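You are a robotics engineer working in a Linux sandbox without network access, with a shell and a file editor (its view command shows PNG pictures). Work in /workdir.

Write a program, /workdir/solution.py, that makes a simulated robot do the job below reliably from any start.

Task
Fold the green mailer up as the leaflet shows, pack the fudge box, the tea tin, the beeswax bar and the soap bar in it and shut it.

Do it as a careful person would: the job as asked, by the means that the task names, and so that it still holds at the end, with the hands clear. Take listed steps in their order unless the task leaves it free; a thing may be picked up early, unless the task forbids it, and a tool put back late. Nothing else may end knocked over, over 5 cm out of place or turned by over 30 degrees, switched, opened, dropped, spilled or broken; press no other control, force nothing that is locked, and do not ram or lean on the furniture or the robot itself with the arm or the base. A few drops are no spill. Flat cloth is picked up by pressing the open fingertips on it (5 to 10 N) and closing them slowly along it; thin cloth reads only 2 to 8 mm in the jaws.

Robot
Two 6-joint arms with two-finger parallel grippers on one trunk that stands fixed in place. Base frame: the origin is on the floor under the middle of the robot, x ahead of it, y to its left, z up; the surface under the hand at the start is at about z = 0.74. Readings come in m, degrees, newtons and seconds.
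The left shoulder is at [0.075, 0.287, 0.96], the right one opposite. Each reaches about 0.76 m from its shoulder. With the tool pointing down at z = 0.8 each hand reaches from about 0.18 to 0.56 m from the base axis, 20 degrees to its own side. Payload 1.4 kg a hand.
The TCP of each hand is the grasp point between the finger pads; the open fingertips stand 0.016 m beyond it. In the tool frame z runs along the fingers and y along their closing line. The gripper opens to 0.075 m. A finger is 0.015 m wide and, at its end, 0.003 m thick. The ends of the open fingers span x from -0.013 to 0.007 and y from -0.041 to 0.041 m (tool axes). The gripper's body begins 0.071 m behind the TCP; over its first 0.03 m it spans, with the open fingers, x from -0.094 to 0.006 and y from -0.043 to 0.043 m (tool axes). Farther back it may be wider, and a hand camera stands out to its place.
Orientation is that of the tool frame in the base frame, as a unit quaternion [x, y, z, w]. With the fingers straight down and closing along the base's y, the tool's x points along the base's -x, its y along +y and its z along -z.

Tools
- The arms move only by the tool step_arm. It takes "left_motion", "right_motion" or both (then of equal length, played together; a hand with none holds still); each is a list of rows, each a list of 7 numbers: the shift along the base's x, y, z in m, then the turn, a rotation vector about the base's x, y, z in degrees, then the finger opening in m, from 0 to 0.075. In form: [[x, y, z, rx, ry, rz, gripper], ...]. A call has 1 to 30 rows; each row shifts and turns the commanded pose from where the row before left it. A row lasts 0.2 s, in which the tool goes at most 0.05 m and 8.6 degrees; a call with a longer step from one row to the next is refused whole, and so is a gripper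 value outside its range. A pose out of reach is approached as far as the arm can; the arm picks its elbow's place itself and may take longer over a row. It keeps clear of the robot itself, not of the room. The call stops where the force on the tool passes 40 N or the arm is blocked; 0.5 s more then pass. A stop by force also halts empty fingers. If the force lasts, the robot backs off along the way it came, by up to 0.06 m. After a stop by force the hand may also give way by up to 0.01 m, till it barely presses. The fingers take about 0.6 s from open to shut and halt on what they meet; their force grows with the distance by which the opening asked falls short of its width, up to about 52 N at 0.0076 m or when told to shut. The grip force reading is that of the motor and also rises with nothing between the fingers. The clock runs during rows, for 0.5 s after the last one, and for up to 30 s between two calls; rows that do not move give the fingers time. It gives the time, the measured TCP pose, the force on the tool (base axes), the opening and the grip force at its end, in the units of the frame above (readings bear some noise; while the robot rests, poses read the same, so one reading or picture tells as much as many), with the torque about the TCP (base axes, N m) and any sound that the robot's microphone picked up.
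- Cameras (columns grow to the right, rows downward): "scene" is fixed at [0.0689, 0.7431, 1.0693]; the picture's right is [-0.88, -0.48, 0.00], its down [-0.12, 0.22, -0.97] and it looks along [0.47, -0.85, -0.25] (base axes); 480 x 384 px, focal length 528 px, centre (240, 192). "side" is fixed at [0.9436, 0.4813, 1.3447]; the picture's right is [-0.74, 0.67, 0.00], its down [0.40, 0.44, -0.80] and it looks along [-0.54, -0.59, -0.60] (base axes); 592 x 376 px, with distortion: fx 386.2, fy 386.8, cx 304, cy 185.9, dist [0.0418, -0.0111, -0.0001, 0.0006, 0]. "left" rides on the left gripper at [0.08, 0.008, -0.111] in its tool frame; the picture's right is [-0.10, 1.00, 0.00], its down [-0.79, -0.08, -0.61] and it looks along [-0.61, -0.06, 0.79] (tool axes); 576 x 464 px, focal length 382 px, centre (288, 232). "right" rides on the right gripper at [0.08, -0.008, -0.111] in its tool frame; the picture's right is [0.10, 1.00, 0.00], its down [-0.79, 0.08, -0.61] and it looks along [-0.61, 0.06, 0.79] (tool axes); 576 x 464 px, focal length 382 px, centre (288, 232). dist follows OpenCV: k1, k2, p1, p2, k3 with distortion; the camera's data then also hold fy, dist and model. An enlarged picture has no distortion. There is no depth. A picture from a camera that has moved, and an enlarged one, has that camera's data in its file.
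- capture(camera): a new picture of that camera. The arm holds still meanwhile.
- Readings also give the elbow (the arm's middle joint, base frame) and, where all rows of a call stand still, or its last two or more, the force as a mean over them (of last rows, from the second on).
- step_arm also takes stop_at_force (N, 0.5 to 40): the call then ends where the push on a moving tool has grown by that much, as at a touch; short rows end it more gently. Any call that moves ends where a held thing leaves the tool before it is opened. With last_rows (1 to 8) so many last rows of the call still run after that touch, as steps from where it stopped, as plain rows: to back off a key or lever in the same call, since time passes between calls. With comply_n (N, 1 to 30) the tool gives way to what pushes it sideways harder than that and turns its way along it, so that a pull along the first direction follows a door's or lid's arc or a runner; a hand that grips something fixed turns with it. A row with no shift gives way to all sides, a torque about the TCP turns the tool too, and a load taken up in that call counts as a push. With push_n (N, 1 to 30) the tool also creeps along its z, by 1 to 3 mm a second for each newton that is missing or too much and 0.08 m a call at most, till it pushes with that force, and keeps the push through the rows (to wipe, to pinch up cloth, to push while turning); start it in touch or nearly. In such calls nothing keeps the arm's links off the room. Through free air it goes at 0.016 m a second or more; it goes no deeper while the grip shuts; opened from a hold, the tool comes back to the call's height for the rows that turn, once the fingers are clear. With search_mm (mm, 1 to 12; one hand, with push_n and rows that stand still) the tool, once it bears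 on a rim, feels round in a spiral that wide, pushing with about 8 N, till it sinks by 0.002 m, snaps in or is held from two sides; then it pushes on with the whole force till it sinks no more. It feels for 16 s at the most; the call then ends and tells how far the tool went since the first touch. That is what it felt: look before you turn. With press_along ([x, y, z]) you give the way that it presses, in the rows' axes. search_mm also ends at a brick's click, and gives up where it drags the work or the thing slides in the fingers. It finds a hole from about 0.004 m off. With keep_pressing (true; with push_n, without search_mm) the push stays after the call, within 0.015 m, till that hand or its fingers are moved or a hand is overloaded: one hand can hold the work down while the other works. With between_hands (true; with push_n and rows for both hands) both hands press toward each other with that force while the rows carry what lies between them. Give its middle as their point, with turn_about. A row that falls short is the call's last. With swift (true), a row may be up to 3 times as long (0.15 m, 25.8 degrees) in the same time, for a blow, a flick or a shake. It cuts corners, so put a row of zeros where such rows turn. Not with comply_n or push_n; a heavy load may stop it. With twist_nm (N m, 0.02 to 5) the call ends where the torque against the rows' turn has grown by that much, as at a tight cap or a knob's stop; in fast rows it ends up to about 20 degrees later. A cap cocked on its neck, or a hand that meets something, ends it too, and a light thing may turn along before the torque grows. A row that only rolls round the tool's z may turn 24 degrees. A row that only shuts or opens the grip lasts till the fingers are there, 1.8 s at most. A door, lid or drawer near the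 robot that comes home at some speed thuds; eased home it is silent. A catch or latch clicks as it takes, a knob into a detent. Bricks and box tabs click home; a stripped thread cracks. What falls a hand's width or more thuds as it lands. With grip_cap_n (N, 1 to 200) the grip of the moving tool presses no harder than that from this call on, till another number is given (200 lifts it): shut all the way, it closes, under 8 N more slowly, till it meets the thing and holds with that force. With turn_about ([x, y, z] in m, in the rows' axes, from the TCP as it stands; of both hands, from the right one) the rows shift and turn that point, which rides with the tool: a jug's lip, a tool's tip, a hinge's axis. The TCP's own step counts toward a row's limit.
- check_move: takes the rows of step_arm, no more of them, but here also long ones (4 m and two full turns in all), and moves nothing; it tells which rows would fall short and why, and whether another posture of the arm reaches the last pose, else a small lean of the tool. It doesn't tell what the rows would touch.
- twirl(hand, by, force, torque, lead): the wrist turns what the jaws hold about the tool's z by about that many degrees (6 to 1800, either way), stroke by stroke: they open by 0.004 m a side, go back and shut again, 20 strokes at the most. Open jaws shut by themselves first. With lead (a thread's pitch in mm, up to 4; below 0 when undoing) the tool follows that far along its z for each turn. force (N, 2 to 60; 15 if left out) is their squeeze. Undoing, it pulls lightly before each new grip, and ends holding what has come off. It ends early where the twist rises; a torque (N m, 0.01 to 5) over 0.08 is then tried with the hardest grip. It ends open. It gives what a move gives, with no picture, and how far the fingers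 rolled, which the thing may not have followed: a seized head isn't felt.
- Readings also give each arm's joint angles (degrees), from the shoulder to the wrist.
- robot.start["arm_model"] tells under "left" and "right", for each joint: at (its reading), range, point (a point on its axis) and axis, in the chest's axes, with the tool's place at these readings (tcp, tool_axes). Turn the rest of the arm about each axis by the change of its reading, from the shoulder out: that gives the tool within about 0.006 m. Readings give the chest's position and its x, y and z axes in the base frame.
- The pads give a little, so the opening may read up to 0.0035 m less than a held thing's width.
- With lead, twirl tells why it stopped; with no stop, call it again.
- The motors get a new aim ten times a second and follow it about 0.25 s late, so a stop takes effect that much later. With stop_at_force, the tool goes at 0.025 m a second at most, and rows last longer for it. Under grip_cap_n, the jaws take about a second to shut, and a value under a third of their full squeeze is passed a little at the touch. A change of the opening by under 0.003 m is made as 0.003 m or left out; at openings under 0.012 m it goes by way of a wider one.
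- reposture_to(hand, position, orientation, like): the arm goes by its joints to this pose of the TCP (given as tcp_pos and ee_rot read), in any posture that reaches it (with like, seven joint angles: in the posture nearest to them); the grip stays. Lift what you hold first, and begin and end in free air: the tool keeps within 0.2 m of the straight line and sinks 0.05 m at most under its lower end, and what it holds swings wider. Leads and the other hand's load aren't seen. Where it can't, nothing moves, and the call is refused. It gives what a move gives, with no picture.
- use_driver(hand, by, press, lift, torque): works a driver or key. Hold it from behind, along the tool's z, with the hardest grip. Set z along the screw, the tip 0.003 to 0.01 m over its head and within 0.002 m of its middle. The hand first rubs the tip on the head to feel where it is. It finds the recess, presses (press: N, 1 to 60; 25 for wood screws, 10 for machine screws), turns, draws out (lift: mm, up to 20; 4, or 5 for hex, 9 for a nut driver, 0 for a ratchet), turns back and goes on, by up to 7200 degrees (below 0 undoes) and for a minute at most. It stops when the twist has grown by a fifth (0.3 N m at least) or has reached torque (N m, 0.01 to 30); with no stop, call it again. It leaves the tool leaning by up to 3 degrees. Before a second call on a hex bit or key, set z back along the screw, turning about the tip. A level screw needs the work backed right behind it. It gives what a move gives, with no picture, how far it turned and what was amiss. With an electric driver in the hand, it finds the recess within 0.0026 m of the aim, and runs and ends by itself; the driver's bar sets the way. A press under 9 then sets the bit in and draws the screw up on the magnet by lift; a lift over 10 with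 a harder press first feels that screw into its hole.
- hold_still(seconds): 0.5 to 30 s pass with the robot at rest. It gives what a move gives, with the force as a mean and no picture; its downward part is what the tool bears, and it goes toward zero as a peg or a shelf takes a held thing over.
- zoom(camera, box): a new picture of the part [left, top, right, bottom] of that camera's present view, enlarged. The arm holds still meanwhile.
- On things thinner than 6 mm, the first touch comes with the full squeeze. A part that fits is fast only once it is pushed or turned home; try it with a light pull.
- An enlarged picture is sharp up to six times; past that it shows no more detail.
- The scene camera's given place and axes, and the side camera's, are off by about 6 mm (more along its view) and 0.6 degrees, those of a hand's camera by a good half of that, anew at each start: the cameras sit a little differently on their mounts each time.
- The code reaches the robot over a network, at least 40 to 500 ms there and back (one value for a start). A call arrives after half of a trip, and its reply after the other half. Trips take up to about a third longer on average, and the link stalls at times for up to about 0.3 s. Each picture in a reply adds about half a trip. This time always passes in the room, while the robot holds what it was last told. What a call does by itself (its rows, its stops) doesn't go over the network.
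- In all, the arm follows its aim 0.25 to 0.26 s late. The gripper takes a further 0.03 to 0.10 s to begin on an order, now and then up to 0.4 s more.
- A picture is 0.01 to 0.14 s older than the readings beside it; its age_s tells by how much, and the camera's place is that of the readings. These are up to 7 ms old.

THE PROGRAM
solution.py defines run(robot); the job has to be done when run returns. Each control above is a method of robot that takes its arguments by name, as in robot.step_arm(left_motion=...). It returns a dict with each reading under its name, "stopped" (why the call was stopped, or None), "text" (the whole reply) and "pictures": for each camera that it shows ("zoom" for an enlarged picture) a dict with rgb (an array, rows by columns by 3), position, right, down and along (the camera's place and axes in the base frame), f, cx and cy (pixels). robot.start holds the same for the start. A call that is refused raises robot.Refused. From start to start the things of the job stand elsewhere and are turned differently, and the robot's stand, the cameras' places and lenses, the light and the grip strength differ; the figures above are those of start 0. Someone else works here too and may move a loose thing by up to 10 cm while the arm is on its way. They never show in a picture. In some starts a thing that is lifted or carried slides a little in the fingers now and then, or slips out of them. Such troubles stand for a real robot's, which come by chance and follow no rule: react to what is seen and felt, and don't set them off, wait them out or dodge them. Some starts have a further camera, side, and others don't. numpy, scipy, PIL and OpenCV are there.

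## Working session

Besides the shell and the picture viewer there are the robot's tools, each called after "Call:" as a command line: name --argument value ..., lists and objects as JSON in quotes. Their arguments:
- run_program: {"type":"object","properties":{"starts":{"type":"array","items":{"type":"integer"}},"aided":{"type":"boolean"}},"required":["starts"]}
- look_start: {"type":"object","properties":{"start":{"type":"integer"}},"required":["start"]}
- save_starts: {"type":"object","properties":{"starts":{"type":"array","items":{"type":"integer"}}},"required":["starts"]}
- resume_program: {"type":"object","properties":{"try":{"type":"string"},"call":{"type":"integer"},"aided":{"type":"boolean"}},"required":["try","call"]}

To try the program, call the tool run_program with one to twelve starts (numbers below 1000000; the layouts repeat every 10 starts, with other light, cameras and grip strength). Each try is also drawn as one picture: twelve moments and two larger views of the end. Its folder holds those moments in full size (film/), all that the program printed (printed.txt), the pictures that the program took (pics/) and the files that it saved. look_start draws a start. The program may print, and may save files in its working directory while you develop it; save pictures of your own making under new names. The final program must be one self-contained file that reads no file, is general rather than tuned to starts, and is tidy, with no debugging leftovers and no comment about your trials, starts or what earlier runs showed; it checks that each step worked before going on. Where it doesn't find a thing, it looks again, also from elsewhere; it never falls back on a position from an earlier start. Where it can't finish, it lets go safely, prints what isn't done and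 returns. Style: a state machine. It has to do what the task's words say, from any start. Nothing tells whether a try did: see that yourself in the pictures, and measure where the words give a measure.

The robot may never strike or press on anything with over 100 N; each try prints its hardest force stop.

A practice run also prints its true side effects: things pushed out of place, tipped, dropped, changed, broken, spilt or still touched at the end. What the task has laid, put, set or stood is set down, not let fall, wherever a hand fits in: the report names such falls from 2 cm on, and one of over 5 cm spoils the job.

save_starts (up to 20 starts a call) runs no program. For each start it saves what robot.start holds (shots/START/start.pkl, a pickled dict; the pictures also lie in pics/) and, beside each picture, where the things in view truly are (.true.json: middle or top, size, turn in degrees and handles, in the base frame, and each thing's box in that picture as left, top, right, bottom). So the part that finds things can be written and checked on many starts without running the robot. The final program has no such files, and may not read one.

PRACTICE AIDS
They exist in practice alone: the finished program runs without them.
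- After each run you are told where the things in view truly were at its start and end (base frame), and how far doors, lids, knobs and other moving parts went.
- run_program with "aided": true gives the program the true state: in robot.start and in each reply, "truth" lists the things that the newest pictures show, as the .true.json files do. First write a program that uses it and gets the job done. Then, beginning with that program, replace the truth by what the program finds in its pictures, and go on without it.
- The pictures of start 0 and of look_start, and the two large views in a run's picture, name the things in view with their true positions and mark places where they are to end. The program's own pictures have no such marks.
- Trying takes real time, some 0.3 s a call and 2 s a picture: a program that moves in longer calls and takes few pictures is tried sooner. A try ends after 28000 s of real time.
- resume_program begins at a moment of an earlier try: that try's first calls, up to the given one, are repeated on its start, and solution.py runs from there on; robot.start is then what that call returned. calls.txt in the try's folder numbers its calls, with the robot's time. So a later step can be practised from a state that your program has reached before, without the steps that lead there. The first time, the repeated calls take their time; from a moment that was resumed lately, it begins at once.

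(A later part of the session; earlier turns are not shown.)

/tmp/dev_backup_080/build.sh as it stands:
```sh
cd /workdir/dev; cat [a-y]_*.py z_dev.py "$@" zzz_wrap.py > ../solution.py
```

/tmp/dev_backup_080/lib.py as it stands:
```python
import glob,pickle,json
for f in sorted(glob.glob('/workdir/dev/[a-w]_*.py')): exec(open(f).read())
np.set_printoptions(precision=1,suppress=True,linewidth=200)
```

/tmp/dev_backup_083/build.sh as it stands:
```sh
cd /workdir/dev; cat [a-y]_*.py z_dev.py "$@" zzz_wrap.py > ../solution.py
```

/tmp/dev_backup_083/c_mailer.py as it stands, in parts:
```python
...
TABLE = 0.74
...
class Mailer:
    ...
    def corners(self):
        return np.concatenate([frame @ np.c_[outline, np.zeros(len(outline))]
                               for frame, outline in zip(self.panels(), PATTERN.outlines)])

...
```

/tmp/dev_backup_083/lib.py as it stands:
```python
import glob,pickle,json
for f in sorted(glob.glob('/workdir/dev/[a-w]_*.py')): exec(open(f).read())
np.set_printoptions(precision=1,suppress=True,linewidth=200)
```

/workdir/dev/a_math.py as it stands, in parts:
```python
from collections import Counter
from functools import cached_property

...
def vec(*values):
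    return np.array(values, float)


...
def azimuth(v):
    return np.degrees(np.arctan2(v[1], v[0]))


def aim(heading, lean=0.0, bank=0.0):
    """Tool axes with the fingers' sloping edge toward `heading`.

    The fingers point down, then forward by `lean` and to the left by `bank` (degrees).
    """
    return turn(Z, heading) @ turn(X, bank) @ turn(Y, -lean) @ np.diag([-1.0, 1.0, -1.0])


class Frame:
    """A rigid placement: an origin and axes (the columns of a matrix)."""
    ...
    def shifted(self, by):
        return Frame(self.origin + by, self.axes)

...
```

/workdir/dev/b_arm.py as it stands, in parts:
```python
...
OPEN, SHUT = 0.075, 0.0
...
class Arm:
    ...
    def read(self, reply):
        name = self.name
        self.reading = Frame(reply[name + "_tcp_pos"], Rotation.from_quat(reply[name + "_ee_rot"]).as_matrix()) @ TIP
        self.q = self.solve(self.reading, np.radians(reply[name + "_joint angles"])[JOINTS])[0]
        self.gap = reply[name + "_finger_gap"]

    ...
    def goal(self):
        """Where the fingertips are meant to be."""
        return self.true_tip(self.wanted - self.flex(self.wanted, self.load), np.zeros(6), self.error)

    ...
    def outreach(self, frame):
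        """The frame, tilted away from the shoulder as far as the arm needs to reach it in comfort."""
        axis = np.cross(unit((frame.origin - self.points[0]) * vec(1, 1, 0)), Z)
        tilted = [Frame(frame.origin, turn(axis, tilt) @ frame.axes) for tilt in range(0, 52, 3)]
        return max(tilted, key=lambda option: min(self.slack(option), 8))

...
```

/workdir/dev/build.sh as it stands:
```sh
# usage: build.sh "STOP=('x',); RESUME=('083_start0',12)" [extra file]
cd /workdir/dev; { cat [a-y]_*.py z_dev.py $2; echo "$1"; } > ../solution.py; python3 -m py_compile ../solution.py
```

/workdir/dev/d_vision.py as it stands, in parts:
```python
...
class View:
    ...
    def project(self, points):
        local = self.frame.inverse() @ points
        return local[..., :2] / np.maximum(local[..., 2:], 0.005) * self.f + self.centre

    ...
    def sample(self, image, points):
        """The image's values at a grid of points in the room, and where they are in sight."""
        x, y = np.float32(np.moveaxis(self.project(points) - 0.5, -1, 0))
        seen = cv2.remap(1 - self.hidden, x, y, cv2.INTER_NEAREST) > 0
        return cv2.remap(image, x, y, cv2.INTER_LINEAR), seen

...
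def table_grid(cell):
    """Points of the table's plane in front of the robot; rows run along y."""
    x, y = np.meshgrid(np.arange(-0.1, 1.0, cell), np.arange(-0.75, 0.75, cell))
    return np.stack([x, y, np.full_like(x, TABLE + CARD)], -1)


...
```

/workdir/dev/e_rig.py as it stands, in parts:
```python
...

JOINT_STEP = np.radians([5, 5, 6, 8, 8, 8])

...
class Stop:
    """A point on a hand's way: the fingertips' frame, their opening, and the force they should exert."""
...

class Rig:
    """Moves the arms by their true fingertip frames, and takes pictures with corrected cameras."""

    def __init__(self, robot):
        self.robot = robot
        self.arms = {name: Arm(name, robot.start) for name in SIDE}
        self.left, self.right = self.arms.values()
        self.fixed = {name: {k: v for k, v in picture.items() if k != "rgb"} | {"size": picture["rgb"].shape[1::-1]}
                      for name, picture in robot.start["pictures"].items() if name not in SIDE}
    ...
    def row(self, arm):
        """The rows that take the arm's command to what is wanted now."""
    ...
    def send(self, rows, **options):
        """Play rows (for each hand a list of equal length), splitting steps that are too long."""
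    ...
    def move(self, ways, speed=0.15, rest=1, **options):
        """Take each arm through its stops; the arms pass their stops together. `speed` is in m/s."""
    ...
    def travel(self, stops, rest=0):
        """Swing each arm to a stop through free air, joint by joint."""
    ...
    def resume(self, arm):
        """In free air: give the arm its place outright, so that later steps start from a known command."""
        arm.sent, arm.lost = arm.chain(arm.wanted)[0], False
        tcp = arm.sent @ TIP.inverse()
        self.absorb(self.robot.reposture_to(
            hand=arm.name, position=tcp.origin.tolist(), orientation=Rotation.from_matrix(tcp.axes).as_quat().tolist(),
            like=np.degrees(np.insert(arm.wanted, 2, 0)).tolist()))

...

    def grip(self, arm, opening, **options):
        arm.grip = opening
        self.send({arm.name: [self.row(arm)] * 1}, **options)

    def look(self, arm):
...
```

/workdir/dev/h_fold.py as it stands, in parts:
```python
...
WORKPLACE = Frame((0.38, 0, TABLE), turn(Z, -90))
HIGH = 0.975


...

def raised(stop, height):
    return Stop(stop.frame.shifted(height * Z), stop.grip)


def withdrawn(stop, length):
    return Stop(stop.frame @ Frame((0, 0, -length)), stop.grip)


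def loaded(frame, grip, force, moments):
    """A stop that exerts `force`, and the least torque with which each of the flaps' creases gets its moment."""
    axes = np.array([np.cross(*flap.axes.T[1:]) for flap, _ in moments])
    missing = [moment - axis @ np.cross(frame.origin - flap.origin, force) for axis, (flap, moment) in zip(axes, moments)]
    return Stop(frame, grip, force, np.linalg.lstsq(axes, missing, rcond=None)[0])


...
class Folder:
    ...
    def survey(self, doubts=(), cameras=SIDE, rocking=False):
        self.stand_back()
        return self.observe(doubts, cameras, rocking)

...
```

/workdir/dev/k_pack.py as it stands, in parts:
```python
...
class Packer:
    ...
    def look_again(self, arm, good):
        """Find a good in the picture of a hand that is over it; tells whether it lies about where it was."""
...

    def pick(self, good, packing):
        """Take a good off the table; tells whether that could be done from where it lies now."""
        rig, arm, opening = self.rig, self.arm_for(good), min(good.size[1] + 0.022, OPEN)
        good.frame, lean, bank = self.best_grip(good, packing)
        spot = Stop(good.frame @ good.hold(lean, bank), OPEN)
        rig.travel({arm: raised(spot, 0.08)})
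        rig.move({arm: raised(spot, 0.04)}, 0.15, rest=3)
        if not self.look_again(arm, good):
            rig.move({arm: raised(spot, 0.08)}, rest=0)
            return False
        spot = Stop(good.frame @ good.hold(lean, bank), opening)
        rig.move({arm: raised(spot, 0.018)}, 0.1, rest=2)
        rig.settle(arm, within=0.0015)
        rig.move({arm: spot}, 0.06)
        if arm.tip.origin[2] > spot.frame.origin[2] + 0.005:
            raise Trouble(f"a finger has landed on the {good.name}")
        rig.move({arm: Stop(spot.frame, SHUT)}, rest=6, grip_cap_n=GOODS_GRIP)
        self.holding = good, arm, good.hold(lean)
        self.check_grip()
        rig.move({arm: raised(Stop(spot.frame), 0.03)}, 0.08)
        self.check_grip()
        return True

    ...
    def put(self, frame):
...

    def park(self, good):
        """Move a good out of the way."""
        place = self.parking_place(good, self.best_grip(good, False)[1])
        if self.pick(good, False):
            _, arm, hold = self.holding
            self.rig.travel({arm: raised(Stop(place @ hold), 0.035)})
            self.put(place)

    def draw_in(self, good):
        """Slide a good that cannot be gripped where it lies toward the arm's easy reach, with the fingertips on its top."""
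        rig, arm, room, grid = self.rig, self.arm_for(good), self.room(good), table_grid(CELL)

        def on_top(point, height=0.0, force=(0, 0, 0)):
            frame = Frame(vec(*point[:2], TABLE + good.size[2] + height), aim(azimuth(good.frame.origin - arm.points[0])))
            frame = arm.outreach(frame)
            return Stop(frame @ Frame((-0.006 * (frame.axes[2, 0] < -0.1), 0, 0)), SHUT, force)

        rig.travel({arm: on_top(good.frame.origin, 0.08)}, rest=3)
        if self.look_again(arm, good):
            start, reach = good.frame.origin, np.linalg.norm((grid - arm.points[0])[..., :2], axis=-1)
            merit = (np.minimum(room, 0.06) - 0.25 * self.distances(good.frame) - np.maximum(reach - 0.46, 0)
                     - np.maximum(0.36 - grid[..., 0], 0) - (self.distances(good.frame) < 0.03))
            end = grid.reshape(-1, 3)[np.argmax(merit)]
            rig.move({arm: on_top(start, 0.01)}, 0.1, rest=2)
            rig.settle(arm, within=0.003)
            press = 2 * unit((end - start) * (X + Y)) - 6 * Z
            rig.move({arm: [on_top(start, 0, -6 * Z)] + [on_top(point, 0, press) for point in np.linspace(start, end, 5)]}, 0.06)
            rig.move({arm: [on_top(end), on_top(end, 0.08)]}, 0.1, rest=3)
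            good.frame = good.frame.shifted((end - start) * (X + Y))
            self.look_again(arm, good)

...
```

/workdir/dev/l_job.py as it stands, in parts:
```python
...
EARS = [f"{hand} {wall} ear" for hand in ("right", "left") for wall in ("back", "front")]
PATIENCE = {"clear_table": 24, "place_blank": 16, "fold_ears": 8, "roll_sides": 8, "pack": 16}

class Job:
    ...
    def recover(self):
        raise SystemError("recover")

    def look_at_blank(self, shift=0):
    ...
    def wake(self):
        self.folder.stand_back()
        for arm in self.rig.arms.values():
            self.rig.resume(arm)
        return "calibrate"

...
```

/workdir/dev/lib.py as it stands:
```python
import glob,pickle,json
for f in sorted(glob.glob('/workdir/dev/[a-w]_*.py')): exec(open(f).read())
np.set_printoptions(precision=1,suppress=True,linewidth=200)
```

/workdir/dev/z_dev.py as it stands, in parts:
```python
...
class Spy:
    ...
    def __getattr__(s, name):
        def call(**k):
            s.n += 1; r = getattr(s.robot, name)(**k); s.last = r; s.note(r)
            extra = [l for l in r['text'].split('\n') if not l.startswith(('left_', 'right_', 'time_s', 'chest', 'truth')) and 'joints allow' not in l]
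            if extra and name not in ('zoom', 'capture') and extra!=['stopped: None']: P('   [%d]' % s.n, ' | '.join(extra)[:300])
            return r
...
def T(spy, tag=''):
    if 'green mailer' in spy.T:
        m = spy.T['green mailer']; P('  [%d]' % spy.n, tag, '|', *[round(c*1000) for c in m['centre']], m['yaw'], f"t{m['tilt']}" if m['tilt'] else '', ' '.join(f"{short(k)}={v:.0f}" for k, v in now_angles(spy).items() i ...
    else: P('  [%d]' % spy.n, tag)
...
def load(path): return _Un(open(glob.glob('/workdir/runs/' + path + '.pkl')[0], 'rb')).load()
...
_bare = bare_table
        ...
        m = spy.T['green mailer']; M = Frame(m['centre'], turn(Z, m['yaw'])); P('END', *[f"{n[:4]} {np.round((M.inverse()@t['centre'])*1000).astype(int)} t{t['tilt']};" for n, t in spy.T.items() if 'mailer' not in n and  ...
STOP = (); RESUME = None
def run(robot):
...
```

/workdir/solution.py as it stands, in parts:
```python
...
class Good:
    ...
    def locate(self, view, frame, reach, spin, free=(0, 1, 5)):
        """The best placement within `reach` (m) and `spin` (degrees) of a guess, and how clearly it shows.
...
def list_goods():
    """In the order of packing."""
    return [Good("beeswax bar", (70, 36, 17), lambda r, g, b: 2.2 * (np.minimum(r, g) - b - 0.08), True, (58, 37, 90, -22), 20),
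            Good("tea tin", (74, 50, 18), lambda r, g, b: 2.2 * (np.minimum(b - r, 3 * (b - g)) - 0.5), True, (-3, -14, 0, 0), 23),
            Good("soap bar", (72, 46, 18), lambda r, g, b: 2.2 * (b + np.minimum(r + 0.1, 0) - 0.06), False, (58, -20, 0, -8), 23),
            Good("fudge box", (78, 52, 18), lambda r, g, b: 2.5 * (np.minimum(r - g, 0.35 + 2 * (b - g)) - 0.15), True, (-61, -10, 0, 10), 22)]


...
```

Call:
run_program --starts '[4]' --aided true

```text
start 4: the program ran to its end; ended at 148 s after 88 calls; force stops 0; side effects: none; picture: runs/084_start4/film.png
truly, at the start (base frame, m): green mailer middle [0.433, -0.01, 0.741], turned -111.0 degrees; fudge box middle [0.356, 0.246, 0.749], turned -53.0 degrees; green mailer inside top [0.436, -0.011, 0.743], turned -111.0 degrees; tea tin middle [0.486, 0.392, 0.749], turned 112.0 degrees; beeswax bar middle [0.4, -0.333, 0.748], turned -3.0 degrees; soap bar middle [0.68, -0.422, 0.749], turned 9.0 degrees; green mailer left front ear middle [0.392, 0.151, 0.741], turned to -0.0 degrees (shut 90.0, open 0.0); green mailer front wall middle [0.342, 0.026, 0.741], turned to 0.0 degrees (shut 90.0, open 0.0); green mailer left outer wall middle [0.484, 0.121, 0.741], turned to 0.0 degrees (shut 90.0, open 0.0); green mailer left wall top middle [0.496, 0.153, 0.741], turned to 0.0 degrees (shut 90.0, open 0.0); green mailer right front ear middle [0.293, -0.1, 0.741], turned to -0.0 degrees (shut 90.0, open 0.0); green mailer left inner wall middle [0.509, 0.185, 0.741], turned to 0.0 degrees (shut 90.0, open 0.0); green mailer right outer wall middle [0.382, -0.14, 0.741], turned to 0.0 degrees (shut 90.0, open 0.0); green mailer right wall top middle [0.369, -0.173,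 0.741], turned to 0.0 degrees (shut 90.0, open 0.0); green mailer right inner wall middle [0.357, -0.204, 0.741], turned to 0.0 degrees (shut 90.0, open 0.0); green mailer left back ear middle [0.572, 0.081, 0.741], turned to 0.0 degrees (shut 90.0, open 0.0)
truly, at the end (base frame, m): green mailer middle [0.433, -0.01, 0.741], turned -111.0 degrees; fudge box middle [0.379, 0.429, 0.749], turned 24.0 degrees; green mailer inside top [0.436, -0.011, 0.743], turned -111.0 degrees; tea tin middle [0.486, 0.392, 0.749], turned 112.0 degrees; beeswax bar middle [0.38, -0.444, 0.748], turned -24.0 degrees; soap bar middle [0.709, -0.487, 0.749], turned 10.0 degrees; green mailer left inner wall middle [0.509, 0.185, 0.741], turned to 0.0 degrees (shut 90.0, open 0.0); green mailer left front ear middle [0.392, 0.151, 0.741], turned to -0.0 degrees (shut 90.0, open 0.0); green mailer left wall top middle [0.496, 0.153, 0.741], turned to 0.0 degrees (shut 90.0, open 0.0); green mailer right lid wing middle [0.571, -0.193, 0.741], turned to 0.0 degrees (shut 90.0, open 0.0); green mailer left outer wall middle [0.484, 0.121, 0.741], turned to 0.0 degrees (shut 90.0, open 0.0); green mailer tuck flap middle [0.7, -0.114, 0.741], turned to -0.0 degrees (shut 90.0, open 0.0); green mailer right back ear middle [0.474, -0.17, 0.741], turned to 0.0 degrees (shut 90.0, open 0.0); green mailer left back ear middle [0.572, 0.081, 0.741], turned to 0.0 degrees (shut 90.0, open 0.0); green mailer front wall middle [0.342, 0.026, 0.741], turned to 0.0 degrees (shut 90.0, open 0.0); green mailer lid middle [0.614, -0.08, 0.741], turned to -0.0 degrees (shut 90.0, open 0.0)
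truly, parts that move: green mailer left front ear turns from 90 (shut) to 0 (open) degrees: -0 at the start, -0 to -0 on the way, -0 at the end; green mailer front wall turns from 90 (shut) to 0 (open) degrees: 0 at the start, 0 to 0 on the way, 0 at the end; green mailer left outer wall turns from 90 (shut) to 0 (open) degrees: 0 at the start, 0 to 0 on the way, 0 at the end; green mailer left wall top turns from 90 (shut) to 0 (open) degrees: 0 at the start, 0 to 0 on the way, 0 at the end; green mailer right front ear turns from 90 (shut) to 0 (open) degrees: -0 at the start, -0 to -0 on the way, -0 at the end; green mailer left inner wall turns from 90 (shut) to 0 (open) degrees: 0 at the start, 0 to 0 on the way, 0 at the end; green mailer right outer wall turns from 90 (shut) to 0 (open) degrees: 0 at the start, 0 to 0 on the way, 0 at the end; green mailer right wall top turns from 90 (shut) to 0 (open) degrees: 0 at the start, 0 to 0 on the way, 0 at the end
```

```bash
/workdir/lg
```

```text
# 084_start4
== wake @0 t=0
== calibrate @3 t=6
 [7] blank [424 -5] -112 | 433 -10 741 -111.0 
 tour s6 l0 r0 l15 l13 l3 l4 l1 r4 r2 r3 r2 r4
== calibrate @34 t=60
== find_goods @34 t=60
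 scan bees [ 395 -325] -2 e[-5 8] 1; tea [482 402] -68 e[-4 10] 0; soap [ 677 -423] 8 e[-3 -1] -1; fudg [347 254] -53 e[-9 8] -0;
== find_goods @49 t=0
== clear_table @49 t=0
 loc fudg [348 253] -52 e[-8 7] 1 c0.30 d[1.1 0.1 0. ][0. 0. 1.3]
 put fudg [370 440] 24 e[-9 11] 0 t0
== clear_table @64 t=107
 loc bees [ 397 -329] -3 e[-3 4] 0 c0.76 d[ 2.8 -3.3 0. ][ 0. 0. -1.]
 put bees [ 375 -440] -24 e[-5 4] 0 t0
== clear_table @82 t=136
 loc soap [ 691 -395] -17 e[-18 92] -27 c-0.00 d[18. 24.8 0. ][ 0. 0. -25.8]
== clear_table @86 t=144
 loc soap [ 712 -479] -1 e[3 8] -11 c0.00 d[ 1.3 -0.4 0. ][ 0. 0. -11.3]
!! clear table: the soap bar is not where it was
== clear_table @88 t=0
CRASH 2149, in run < 1852, in run < 2087, in <lambda> < 2137, in _ < 1859, in step < 1866, in recover
SystemError: recover
```

```bash
cd /workdir/runs/084*; ls pics | tail -5; cat > /workdir/dev/zz_off.py <<'E'
import os; exec(open('/workdir/dev/lib.py').read()); os.chdir('/tmp'); exec(open('/workdir/dev/z_dev.py').read()); P=print=_print
def show_good(path):
    v,fr,reach,spin,free,name=load(path); g=[g for g in list_goods() if g.name==name][0]; f,c=g.locate(v,fr,reach,spin,free)
    im=v.rgb.copy(); im[v.hidden>0]=im[v.hidden>0]*.7+50
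    for F,col in ((fr,(0,255,255)),(f,(255,0,255))): cv2.polylines(im,[np.int32(v.project(g.corners(F))[[1,3,7,5]]*16)],True,col,1,16,4)
    return im[...,::-1]
def mosaic(vs,cell=.0025):
    g=np.ascontiguousarray(table_grid(cell)[::-1].transpose(1,0,2)[::-1]); acc=0; w=1e-6
    for v in vs:
        c,seen=v.sample(v.rgb.astype(np.float32),g); k=(seen/np.linalg.norm(g-v.frame.origin,axis=-1)**8)[...,None]; acc=acc+c*k; w=w+k
    mos=np.uint8(acc/w)[...,::-1].copy(); b=cv2.resize(np.uint8(_bare(vs))[::-1].T[::-1].copy(),mos.shape[1::-1],interpolation=0)
    cv2.drawContours(mos,cv2.findContours(b,cv2.RETR_LIST,1)[0],-1,(255,0,255),1); return mos
E
cat > /tmp/a.py <<'E'
exec(open('/workdir/dev/zz_off.py').read())
import glob
n=sorted(int(f.split('_')[-1][:-4]) for f in glob.glob('/workdir/runs/084*/g_*.pkl'))
ims=[cv2.resize(show_good(f'084*/g_{k}'),(432,348)) for k in (n[0],n[-2],n[-1])]
m=mosaic(load('084*/scan_49')[0]); m=np.hstack([m,np.zeros((440,1296-600,3),np.uint8)])
cv2.imwrite('/tmp/m.png',np.vstack([np.hstack(ims),m]))
E
python3 /tmp/a.py
```

```text
084_right.png
106_right.json
106_right.png
109_right.json
109_right.png
```

View /tmp/m.png

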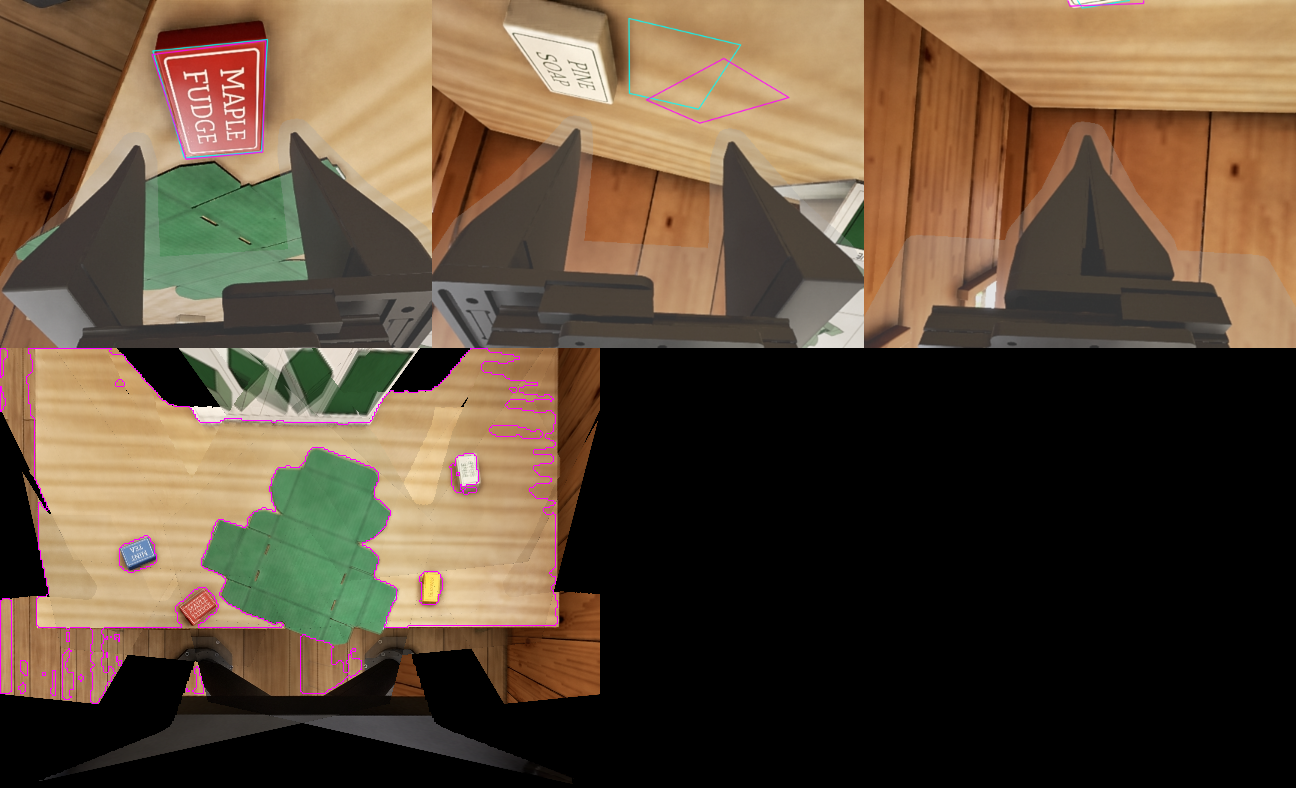

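```bash
cd /workdir/dev; python3 - <<'E'
s=open('k_pack.py').read()
s=s.replace('''        rig.travel({arm: raised(spot, 0.08)})
        rig.move({arm: raised(spot, 0.04)}, 0.15, rest=3)
        if not self.look_again(arm, good):
            rig.move({arm: raised(spot, 0.08)}, rest=0)
            return False
        spot = Stop(good.frame @ good.hold(lean, bank), opening)
        rig.move({arm: raised(spot, 0.018)}, 0.1, rest=2)
''','''        if not self.hover(arm, good, spot):
            return False
        spot = Stop(good.frame @ good.hold(lean, bank), opening)
        rig.move({arm: withdrawn(spot, 0.022)}, 0.1, rest=2)
''')
s=s.replace('''    def pick(self, good''','''    def hover(self, arm, good, spot):
        """Bring a hand near a spot on a good and look; it rises again if the good is no longer there."""
        near = withdrawn(spot, 0.05)
        self.rig.travel({arm: raised(near, 0.04)})
        self.rig.move({arm: near}, 0.15, rest=3)
        if self.look_again(arm, good):
            return True
        self.rig.move({arm: raised(near, 0.04)}, rest=0)
        return False

    def pick(self, good''')
old=s[s.index("        def on_top(point"):s.index("            start, reach = good")]
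s=s.replace(old,'''        def on_top(point, heading, force=(0, 0, 0)):
            frame = arm.outreach(Frame(vec(*point[:2], TABLE + good.size[2]), aim(heading)))
            return Stop(frame.shifted(np.abs(frame.axes[2, :2]) @ (0.006, 0.003) * Z), SHUT, force)

        heading = min(azimuth(good.frame.origin - arm.points[0]) + vec(0, 50, -50, 95, -95),
                      key=lambda heading: on_top(good.frame.origin, heading).frame.axes[2, 2])
        if self.hover(arm, good, on_top(good.frame.origin, heading)):
''')
s=s.replace("rig.move({arm: on_top(start, 0.01)}, 0.1, rest=2)","rig.move({arm: raised(on_top(start, heading), 0.01)}, 0.1, rest=2)")
s=s.replace('''[on_top(start, 0, -6 * Z)] + [on_top(point, 0, press) for point in np.linspace(start, end, 5)]}, 0.06)
            rig.move({arm: [on_top(end), on_top(end, 0.08)]}, 0.1, rest=3)
            good.frame = good.frame.shifted((end - start) * (X + Y))
            self.look_again(arm, good)''','''[on_top(start, heading, -6 * Z)] + [on_top(point, heading, press) for point in np.linspace(start, end, 5)]}, 0.06)
            last = on_top(end, heading)
            rig.move({arm: [last, raised(last, 0.01), withdrawn(last, 0.09)]}, 0.1, rest=3)
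            good.frame = good.frame.shifted((end - start) * (X + Y))
            self.look_again(arm, good)''')
s=s.replace('''    def park(self, good):''','''    def give_up_hold(self):
        """Set down a good that is still in the fingers; one that has left them has to be looked for."""
        if self.holding:
            good, arm, hold = self.holding
            place, good.frame = good.frame, None
            if abs(arm.gap - good.size[1]) < 0.006:
                self.rig.move({arm: raised(Stop(arm.goal), max(TABLE + 0.1 - arm.goal.origin[2], 0))})
                self.rig.travel({arm: raised(Stop(place @ hold), 0.09)})
                self.rig.resume(arm)
                self.put(place)
            self.holding = None

    def park(self, good):''')
open('k_pack.py','w').write(s)
s=open('e_rig.py').read()
s=s.replace('''    def grip(self, arm, opening, **options):
        arm.grip = opening
        self.send({arm.name: [self.row(arm)] * 1}, **options)
''','''    def back_off(self):
        """Unload and open the low hands, and draw them out and up."""
        spots = {arm: Stop(arm.tip if arm.load.any() else arm.goal, np.clip(arm.gap + 0.008, 0.03, OPEN))
                 for arm in self.arms.values() if arm.goal.origin[2] < HIGH - 0.005 or arm.gap < 0.02}
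        if spots:
            self.move(spots, 0.1, rest=3, grip_cap_n=200)
        for arm, spot in spots.items():
            out = withdrawn(spot, 0.05)
            for stop in (out, raised(out, np.clip(HIGH - out.frame.origin[2], 0, 0.08))):
                with suppress(Trouble):
                    self.move({arm: stop}, 0.1, rest=0)
''')
h=open('h_fold.py').read()
helpers=h[h.index("def raised("):h.index("def loaded(")]
h=h.replace(helpers,'').replace("HIGH = 0.975\n","")
s=s.replace("class Rig:",helpers+"class Rig:").replace("JOINT_STEP = ","HIGH = 0.975\nJOINT_STEP = ")
open('e_rig.py','w').write(s); open('h_fold.py','w').write(h)
s=open('a_math.py').read()
s=s.replace("from functools import","from contextlib import suppress\nfrom functools import")
open('a_math.py','w').write(s)
s=open('l_job.py').read()
s=s.replace('''        raise SystemError("recover")
''','''        """After trouble: let go safely, stand back and look at the mailer anew."""
        self.packer.give_up_hold()
        self.rig.back_off()
        self.wake()
        self.shaken = False
        if self.state in DOUBTS:
            self.folder.survey(DOUBTS[self.state], rocking=self.state in ("start_front", "raise_front"))
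''')
s=s.replace('''PATIENCE =''','''WALLS, WINGS = ["front", "back"], ["left wing", "right wing"]
DOUBTS = {"start_front": WALLS, "raise_front": WALLS, "raise_back": WALLS, "fold_ears": EARS,
          "roll_sides": ["left outer", "right outer"], "pack": [], "start_tuck": ["tuck"], "finish_tuck": ["tuck"],
          "start_wings": WINGS, "finish_wings": WINGS, "shut_lid": ["lid"]}
PATIENCE =''')
open('l_job.py','w').write(s)
E
sh build.sh "STOP=('recalibrate',); RESUME=('084*',86)"
```

```text
(no output)
```

Call:
resume_program --try "084_start4" --call 86 --aided true

```text
start 4: the program ran to its end; ended at 244 s after 52 calls; force stops 0; side effects: none; picture: runs/085_start4/film.png
truly, at the start (base frame, m): green mailer middle [0.433, -0.01, 0.741], turned -111.0 degrees; fudge box middle [0.356, 0.246, 0.749], turned -53.0 degrees; green mailer inside top [0.436, -0.011, 0.743], turned -111.0 degrees; tea tin middle [0.486, 0.392, 0.749], turned 112.0 degrees; beeswax bar middle [0.4, -0.333, 0.748], turned -3.0 degrees; soap bar middle [0.68, -0.422, 0.749], turned 9.0 degrees; green mailer left front ear middle [0.392, 0.151, 0.741], turned to -0.0 degrees (shut 90.0, open 0.0); green mailer front wall middle [0.342, 0.026, 0.741], turned to 0.0 degrees (shut 90.0, open 0.0); green mailer left outer wall middle [0.484, 0.121, 0.741], turned to 0.0 degrees (shut 90.0, open 0.0); green mailer left wall top middle [0.496, 0.153, 0.741], turned to 0.0 degrees (shut 90.0, open 0.0); green mailer right front ear middle [0.293, -0.1, 0.741], turned to -0.0 degrees (shut 90.0, open 0.0); green mailer left inner wall middle [0.509, 0.185, 0.741], turned to 0.0 degrees (shut 90.0, open 0.0); green mailer right outer wall middle [0.382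, -0.14, 0.741], turned to 0.0 degrees (shut 90.0, open 0.0); green mailer right wall top middle [0.369, -0.173, 0.741], turned to 0.0 degrees (shut 90.0, open 0.0); green mailer right inner wall middle [0.357, -0.204, 0.741], turned to 0.0 degrees (shut 90.0, open 0.0); green mailer left back ear middle [0.572, 0.081, 0.741], turned to 0.0 degrees (shut 90.0, open 0.0)
truly, at the end (base frame, m): green mailer middle [0.395, -0.02, 0.742], turned -90.0 degrees; fudge box middle [0.379, 0.429, 0.749], turned 24.0 degrees; green mailer inside top [0.399, -0.02, 0.743], turned -90.0 degrees; tea tin middle [0.486, 0.392, 0.749], turned 112.0 degrees; beeswax bar middle [0.38, -0.444, 0.748], turned -24.0 degrees; soap bar middle [0.516, -0.43, 0.749], turned 10.0 degrees; green mailer right inner wall middle [0.394, -0.229, 0.742], turned to 0.0 degrees (shut 90.0, open 0.0); green mailer left inner wall middle [0.396, 0.189, 0.742], turned to 0.0 degrees (shut 90.0, open 0.0); green mailer right wall top middle [0.394, -0.195, 0.742], turned to 0.0 degrees (shut 90.0, open 0.0); green mailer left wall top middle [0.395, 0.155, 0.742], turned to -0.0 degrees (shut 90.0, open 0.0); green mailer right front ear middle [0.298, -0.155, 0.742], turned to 0.0 degrees (shut 90.0, open 0.0); green mailer right outer wall middle [0.394, -0.16, 0.742], turned to 0.1 degrees (shut 90.0, open 0.0); green mailer left front ear middle [0.299, 0.115, 0.742], turned to 0.0 degrees (shut 90.0, open 0.0); green mailer left outer wall middle [0.395, 0.12, 0.742], turned to 0.0 degrees (shut 90.0, open 0.0); green mailer right back ear middle [0.491, -0.155, 0.742], turned to 0.2 degrees (shut 90.0, open 0.0); green mailer left back ear middle [0.492, 0.114, 0.742], turned to 0.0 degrees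 (shut 90.0, open 0.0)
truly, parts that move: green mailer left front ear turns from 90 (shut) to 0 (open) degrees: -0 at the start, -0 to -0 on the way, 0 at the end; green mailer front wall turns from 90 (shut) to 0 (open) degrees: 0 at the start, 0 to 0 on the way, -0 at the end; green mailer left outer wall turns from 90 (shut) to 0 (open) degrees: 0 at the start, 0 to 0 on the way, 0 at the end; green mailer left wall top turns from 90 (shut) to 0 (open) degrees: 0 at the start, 0 to 0 on the way, -0 at the end; green mailer right front ear turns from 90 (shut) to 0 (open) degrees: -0 at the start, -0 to -0 on the way, 0 at the end; green mailer left inner wall turns from 90 (shut) to 0 (open) degrees: 0 at the start, 0 to 0 on the way, 0 at the end; green mailer right outer wall turns from 90 (shut) to 0 (open) degrees: 0 at the start, 0 to 0.1 on the way, 0.1 at the end; green mailer right wall top turns from 90 (shut) to 0 (open) degrees: 0 at the start, 0 to 0 on the way, 0 at the end
```

```bash
/workdir/lg
```

```text
# 085_start4
== clear_table @86 t=144
 loc soap [ 706 -478] 11 e[-3 9] 1 c0.94 d[-4.2 2.3 0. ][0. 0. 0.6]
 loc soap [ 511 -422] 11 e[-5 8] 1 c1.00 d[ 4.2 -8. 0. ][ 0. 0. -0.6]
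== clear_table @96 t=0
== place_blank @96 t=0
 [100] blank [425 -1] -111 | 433 -10 741 -111.0 
== place_blank @106 t=184
 [110] blank [386 -13] -95 | 394 -22 742 -95.0 
== place_blank @113 t=198
 [117] blank [387 -12] -94 | 395 -20 742 -94.0 
== place_blank @120 t=212
 [124] blank [386 -41] -90 | 394 -50 742 -90.0 
== place_blank @127 t=226
 [131] blank [384 -26] -90 | 392 -34 742 -89.0 
== place_blank @134 t=240
 [138] blank [387 -12] -90 | 395 -20 742 -90.0 
```

```bash
cd /workdir/dev; sed -i 's/^    if j.state in STOP: j.state = .done.; return/    if j.state in STOP or j.state in DOUBTS and j.visits[j.state] > (TRIES if j.state not in PATIENCE else PATIENCE[j.state] \/\/ 2): P("STOPPED at", j.state); j.state = "done"; return/; s/^STOP = (); RESUME = None/STOP = (); RESUME = None; TRIES = 2/' z_dev.py; sh build.sh "RESUME=('085*',138)"
```

```text
(no output)
```

Call:
resume_program --try "085_start4" --call 138 --aided true

```text
start 4: the program ran to its end; ended at 392 s after 76 calls; force stops 1, the hardest at 40 N; side effects: none; picture: runs/086_start4/film.png
truly, at the start (base frame, m): green mailer middle [0.433, -0.01, 0.741], turned -111.0 degrees; fudge box middle [0.356, 0.246, 0.749], turned -53.0 degrees; green mailer inside top [0.436, -0.011, 0.743], turned -111.0 degrees; tea tin middle [0.486, 0.392, 0.749], turned 112.0 degrees; beeswax bar middle [0.4, -0.333, 0.748], turned -3.0 degrees; soap bar middle [0.68, -0.422, 0.749], turned 9.0 degrees; green mailer left front ear middle [0.392, 0.151, 0.741], turned to -0.0 degrees (shut 90.0, open 0.0); green mailer front wall middle [0.342, 0.026, 0.741], turned to 0.0 degrees (shut 90.0, open 0.0); green mailer left outer wall middle [0.484, 0.121, 0.741], turned to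 0.0 degrees (shut 90.0, open 0.0); green mailer left wall top middle [0.496, 0.153, 0.741], turned to 0.0 degrees (shut 90.0, open 0.0); green mailer right front ear middle [0.293, -0.1, 0.741], turned to -0.0 degrees (shut 90.0, open 0.0); green mailer left inner wall middle [0.509, 0.185, 0.741], turned to 0.0 degrees (shut 90.0, open 0.0); green mailer right outer wall middle [0.382, -0.14, 0.741], turned to 0.0 degrees (shut 90.0, open 0.0); green mailer right wall top middle [0.369, -0.173, 0.741], turned to 0.0 degrees (shut 90.0, open 0.0); green mailer right inner wall middle [0.357, -0.204, 0.741], turned to 0.0 degrees (shut 90.0, open 0.0); green mailer left back ear middle [0.572, 0.081, 0.741], turned to 0.0 degrees (shut 90.0, open 0.0)
truly, at the end (base frame, m): green mailer middle [0.414, -0.023, 0.77], turned -85.0 degrees; fudge box middle [0.379, 0.429, 0.749], turned 24.0 degrees; green mailer inside top [0.418, -0.023, 0.77], turned -85.0 degrees; tea tin middle [0.486, 0.392, 0.749], turned 112.0 degrees; beeswax bar middle [0.38, -0.444, 0.748], turned -24.0 degrees; soap bar middle [0.516, -0.43, 0.749], turned 10.0 degrees; green mailer right front ear middle [0.368, -0.162, 0.829], turned to -1.4 degrees (shut 90.0, open 0.0); green mailer left front ear middle [0.345, 0.107, 0.829], turned to -1.4 degrees (shut 90.0, open 0.0); green mailer left inner wall middle [0.397, 0.185, 0.77], turned to -0.0 degrees (shut 90.0, open 0.0); green mailer right inner wall middle [0.432, -0.232, 0.771], turned to -0.0 degrees (shut 90.0, open 0.0); green mailer right wall top middle [0.429, -0.197, 0.771], turned to 0.0 degrees (shut 90.0, open 0.0); green mailer left wall top middle [0.4, 0.151, 0.77], turned to -0.0 degrees (shut 90.0, open 0.0);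 green mailer right outer wall middle [0.426, -0.163, 0.77], turned to 0.3 degrees (shut 90.0, open 0.0); green mailer left outer wall middle [0.403, 0.116, 0.77], turned to 0.0 degrees (shut 90.0, open 0.0); green mailer front wall middle [0.357, -0.028, 0.83], turned to 70.4 degrees (shut 90.0, open 0.0); green mailer left back ear middle [0.493, 0.119, 0.742], turned to 0.5 degrees (shut 90.0, open 0.0)
truly, parts that move: green mailer left front ear turns from 90 (shut) to 0 (open) degrees: -0 at the start, -1.4 to -0 on the way, -1.4 at the end; green mailer front wall turns from 90 (shut) to 0 (open) degrees: 0 at the start, 0 to 135.5 on the way, 70.4 at the end; green mailer left outer wall turns from 90 (shut) to 0 (open) degrees: 0 at the start, 0 to 1.6 on the way, 0 at the end; green mailer left wall top turns from 90 (shut) to 0 (open) degrees: 0 at the start, 0 to 0 on the way, -0 at the end; green mailer right front ear turns from 90 (shut) to 0 (open) degrees: -0 at the start, -1.4 to -0 on the way, -1.4 at the end; green mailer left inner wall turns from 90 (shut) to 0 (open) degrees: 0 at the start, 0 to 0 on the way, -0 at the end; green mailer right outer wall turns from 90 (shut) to 0 (open) degrees: 0 at the start, 0 to 1.4 on the way, 0.3 at the end; green mailer right wall top turns from 90 (shut) to 0 (open) degrees: 0 at the start, 0 to 0 on the way, 0 at the end
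```

```bash
/workdir/lg
```

```text
# 086_start4
== recalibrate @138 t=244
 tour s3 l1 l0 l2 l1 r2 r4 r1 r1
== start_front @162 t=288
 see 392 -19 -87 t5 err [-9 7] -0 sh 0.88 back=5
 [176] stops so far: 1, the hardest at 40 N | stopped in row 2 (right hand): the force on the tool passed its limit at 40 N (the readings are from after the stop); the commanded pose is now the measur
!! start front: the arm stopped short: stopped in row 2 (right hand): the force on the tool passed its limit at 40 N (the readings are from after the stop); the commanded pose is now the measured one
== start_front @176 t=320
 [177] stops so far: 1, the hardest at 40 N
 [178] stops so far: 1, the hardest at 40 N
 [179] stops so far: 1, the hardest at 40 N
 [180] stops so far: 1, the hardest at 40 N
 [181] stops so far: 1, the hardest at 40 N
 [182] stops so far: 1, the hardest at 40 N
 [183] stops so far: 1, the hardest at 40 N
 [184] stops so far: 1, the hardest at 40 N
 [185] stops so far: 1, the hardest at 40 N
 see 412 -12 -86 t0 err [-6 8] -0 sh 0.81 front=21 back=6
 [188] stops so far: 1, the hardest at 40 N
 [189] stops so far: 1, the hardest at 40 N
 [190] stops so far: 1, the hardest at 40 N
 [191] stops so far: 1, the hardest at 40 N
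 [192] stops so far: 1, the hardest at 40 N
 [193] stops so far: 1, the hardest at 40 N
 [194] stops so far: 1, the hardest at 40 N
 [195] stops so far: 1, the hardest at 40 N
 [196] stops so far: 1, the hardest at 40 N
 [197] stops so far: 1, the hardest at 40 N
 see 409 -15 -86 t11 err [-9 6] -1 sh 0.80 front=25 back=10
 [200] stops so far: 1, the hardest at 40 N
 [201] stops so far: 1, the hardest at 40 N
 [202] stops so far: 1, the hardest at 40 N
 [203] stops so far: 1, the hardest at 40 N
 [204] stops so far: 1, the hardest at 40 N
 [205] stops so far: 1, the hardest at 40 N
 [206] stops so far: 1, the hardest at 40 N
 [207] stops so far: 1, the hardest at 40 N
 [208] stops so far: 1, the hardest at 40 N
 [209] stops so far: 1, the hardest at 40 N
 [210] stops so far: 1, the hardest at 40 N
 [211] stops so far: 1, the hardest at 40 N
 [212] stops so far: 1, the hardest at 40 N
 see 407 -16 -85 t25 err [-7 7] -0 sh 0.61 front=69 back=25
STOPPED at start_front
```

```bash
cd /workdir/dev; sed -i "s/'time_s', 'chest', 'truth'))/'time_s', 'chest', 'truth', 'stops so far'))/" z_dev.py; sed -i "s/grep -v '^  \\\\\[\[0-9\]\*\\\\\] \\\\.'/grep -v '^  \\\\[[0-9]*\\\\] \\\\.\\\\|stops so far'/" ../lg; cat ../lg; ../lv 086 162 212 | grep -v "stops so"; tail -c 600 ../runs/086*/printed.txt
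```

```text
#!/bin/sh
# brief log of a run: lg [pattern] [width]
for d in $(ls -d /workdir/runs/${1:-$(ls /workdir/runs | tail -1 | cut -c1-3)}*); do echo "# $(basename $d)"; grep -v '^  \[[0-9]*\] \.\|stops so far' $d/log.txt | sed 's/  */ /g' | cut -c1-${2:-200}; done
 [162] .tour r [346.9 -86.3 235. ] m[-2 -1 0] r1 g74.6 | 395 -20 742 -90.0 
 tour s3 l1 l0 l2 l1 r2 r4 r1 r1
== start_front @162 t=288
 [163] .hold travel l | 395 -20 742 -90.0 
 [164] .hold l [-45.9 108.9 15.1] m[-1 0 -1] r0 g0.0 | 395 -20 742 -90.0 
 [165] .hold l [-44.6 106. 5.5] m[0 -4 -1] r1 g0.0 P[0 1 -20] | 395 -20 742 -90.0 
 [166] .lift_front r [60.7 -98.5 10.8] m[-1 1 0] r1 g74.6 | 395 -20 742 -90.0 
 [167] .lift_front r [62.2 -99.4 1.4] m[0 -1 -1] r1 g74.5 P[0 0 -1] | 395 -20 741 -90.0 
 [168] .lift_front r [63.4 -91.7 1. ] m[2 0 -1] r0 g74.8 P[0 8 -14] | 395 -20 741 -90.0 
 [169] .lift_front r [57.4 -15.7 110.4] m[-5 36 -3] r8 g74.6 P[-1 2 -1] | 401 -26 747 -87.0 t5 back=5
 [170] .lift_front r [61.2 -86.6 64. ] m[-1 6 0] r1 g74.6 | 401 -26 747 -87.0 t5 back=5
 [171] .fold_front r [62.9 -103.4 75.5] m[-2 2 3] r1 g74.6 | 401 -26 747 -87.0 t5 back=5
 see 392 -19 -87 t5 err [-9 7] -0 sh 0.88 back=5
 [174] .fold_front r [64.9 -105.1 24. ] m[0 0 -1] r0 g74.6 | 401 -26 747 -87.0 t5 back=5
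 [175] .fold_front r [69.1 -98. 15.2] m[4 -17 -13] r4 g25.6 | 402 -26 743 -86.0 t2 back=2 front=22
!! start front: the arm stopped short: stopped in row 2 (right hand): the force on the tool passed its limit at 40 N (the readings are from after the stop); the commanded pose is now the measured one
== start_front @176 t=320
 [177] .back_off l [30.4 207.7 115.8] m[70 89 99] r23 g30.0 ; r [70.1 -95.5 14.2] m[11 -15 -19] r5 g30.0 | 418 -20 741 -86.0 front=22 back=6
 [178] .back_off l [1.2 196.1 135.6] m[71 77 79] r21 g30.0 | 418 -20 741 -86.0 front=22 back=6
 [179] .back_off l [2.9 200.4 221.8] m[73 82 85] r22 g30.0 | 418 -20 741 -86.0 front=22 back=6
 [180] .back_off r [95.1 -112.9 55.7] m[7 -13 -14] r4 g30.0 | 418 -20 742 -86.0 front=22 back=6
 [181] .back_off r [98.2 -117.3 133.1] m[10 -17 -16] r5 g30.0 | 418 -20 742 -86.0 front=22 back=6
 [182] .stand_back travel lr | 418 -20 742 -86.0 front=22
 [185] .stand_back travel lr | 418 -20 742 -86.0 
 see 412 -12 -86 t0 err [-6 8] -0 sh 0.81 front=21 back=6
 [188] .hold travel l | 418 -20 742 -86.0 back=6
 [189] .hold l [-44.5 108.6 19.2] m[1 0 3] r0 g0.0 | 418 -20 742 -86.0 back=6
 [190] .hold l [-42.6 102.9 5.6] m[2 -7 -1] r1 g0.0 P[0 0 -20] | 417 -20 749 -86.0 t7 back=7
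 [191] .lift_front r [62.3 -97.7 11.9] m[0 2 2] r0 g74.9 | 417 -20 747 -86.0 t5 back=5 front=22
 [193] .lift_front r [63. -97.8 1.3] m[1 0 -1] r0 g74.9 P[0 0 -1] | 417 -20 742 -86.0 front=22
 [194] .lift_front r [60.5 -85.8 0.1] m[-1 6 -1] r1 g75.0 P[0 6 -13] | 417 -20 741 -86.0 front=25
 [195] .lift_front r [58.9 -16.7 108. ] m[-3 35 -5] r8 g75.0 P[-1 2 0] | 429 -20 780 -85.0 t35 back=34 front=50
 [196] .lift_front r [61.8 -89.5 62.1] m[0 3 -2] r0 g74.9 | 418 -21 754 -85.0 t10 back=10 front=25
 [197] .fold_front r [64.2 -103.6 76.1] m[-1 2 3] r1 g74.9 | 418 -21 754 -85.0 t10 back=10 front=25
 see 409 -15 -86 t11 err [-9 6] -1 sh 0.80 front=25 back=10
 [200] .fold_front r [65.8 -106.6 24.3] m[1 -1 -1] r0 g74.9 | 418 -21 753 -85.0 t10 back=10 front=25
 [201] .fold_front r [65.7 -81.1 27.1] m[1 0 -1] r0 g24.8 | 418 -21 752 -85.0 t9 back=9 front=27 Louter=2
 [202] .fold_front r [64.9 -74.5 28.7] m[0 6 1] r1 g6.5 P[2 -4 1] | 417 -20 746 -86.0 t4 back=4 front=51
 [203] .fold_front r [66.1 20.8 143.4] m[1 8 -4] r2 g2.0 P[0 2 0] | 457 -17 803 -86.0 t67 back=67 front=38
 [204] .fold_front r [65. -45.3 98.3] m[0 10 0] r2 g2.1 P[1 -3 1] | 428 -19 780 -86.0 t35 back=35 front=39
 [205] .let_go l [-43.5 113.5 77.4] m[2 -1 1] r0 g0.0 | 419 -22 778 -86.0 t33 front=43 back=33
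 [206] .fold_front l [-288.7 -56.4 237.3] m[1 0 2] r1 g74.5 | 417 -23 778 -86.0 t33 front=44 back=33
 [207] .fold_front r [67.8 -90.5 22.2] m[3 -10 -6] r3 g2.1 P[-1 3 -7] | 398 -26 741 -86.0 front=65 back=25
 [208] .fold_front r [69.3 -67.5 17.6] m[4 -20 -7] r5 g2.1 P[1 5 -13] | 398 -25 741 -85.0 front=136 back=25
 [209] .fold_front r [68.7 -75.6 28.2] m[4 -6 -3] r2 g2.0 P[0 1 -2] | 407 -24 745 -85.0 t2 front=83 back=25
 [210] .fold_front r [65.7 -71.1 31.8] m[1 -1 1] r0 g40.0 | 407 -24 744 -85.0 t2 front=70 back=25
 [211] .fold_front r [65.9 -75.1 151.6] m[1 1 1] r0 g40.0 | 408 -24 754 -85.0 t10 front=70 back=25
 [212] .stand_back travel lr | 414 -23 770 -85.0 t25 front=70
 see 407 -16 -85 t25 err [-7 7] -0 sh 0.61 front=69 back=25
STOPPED at start_front
```

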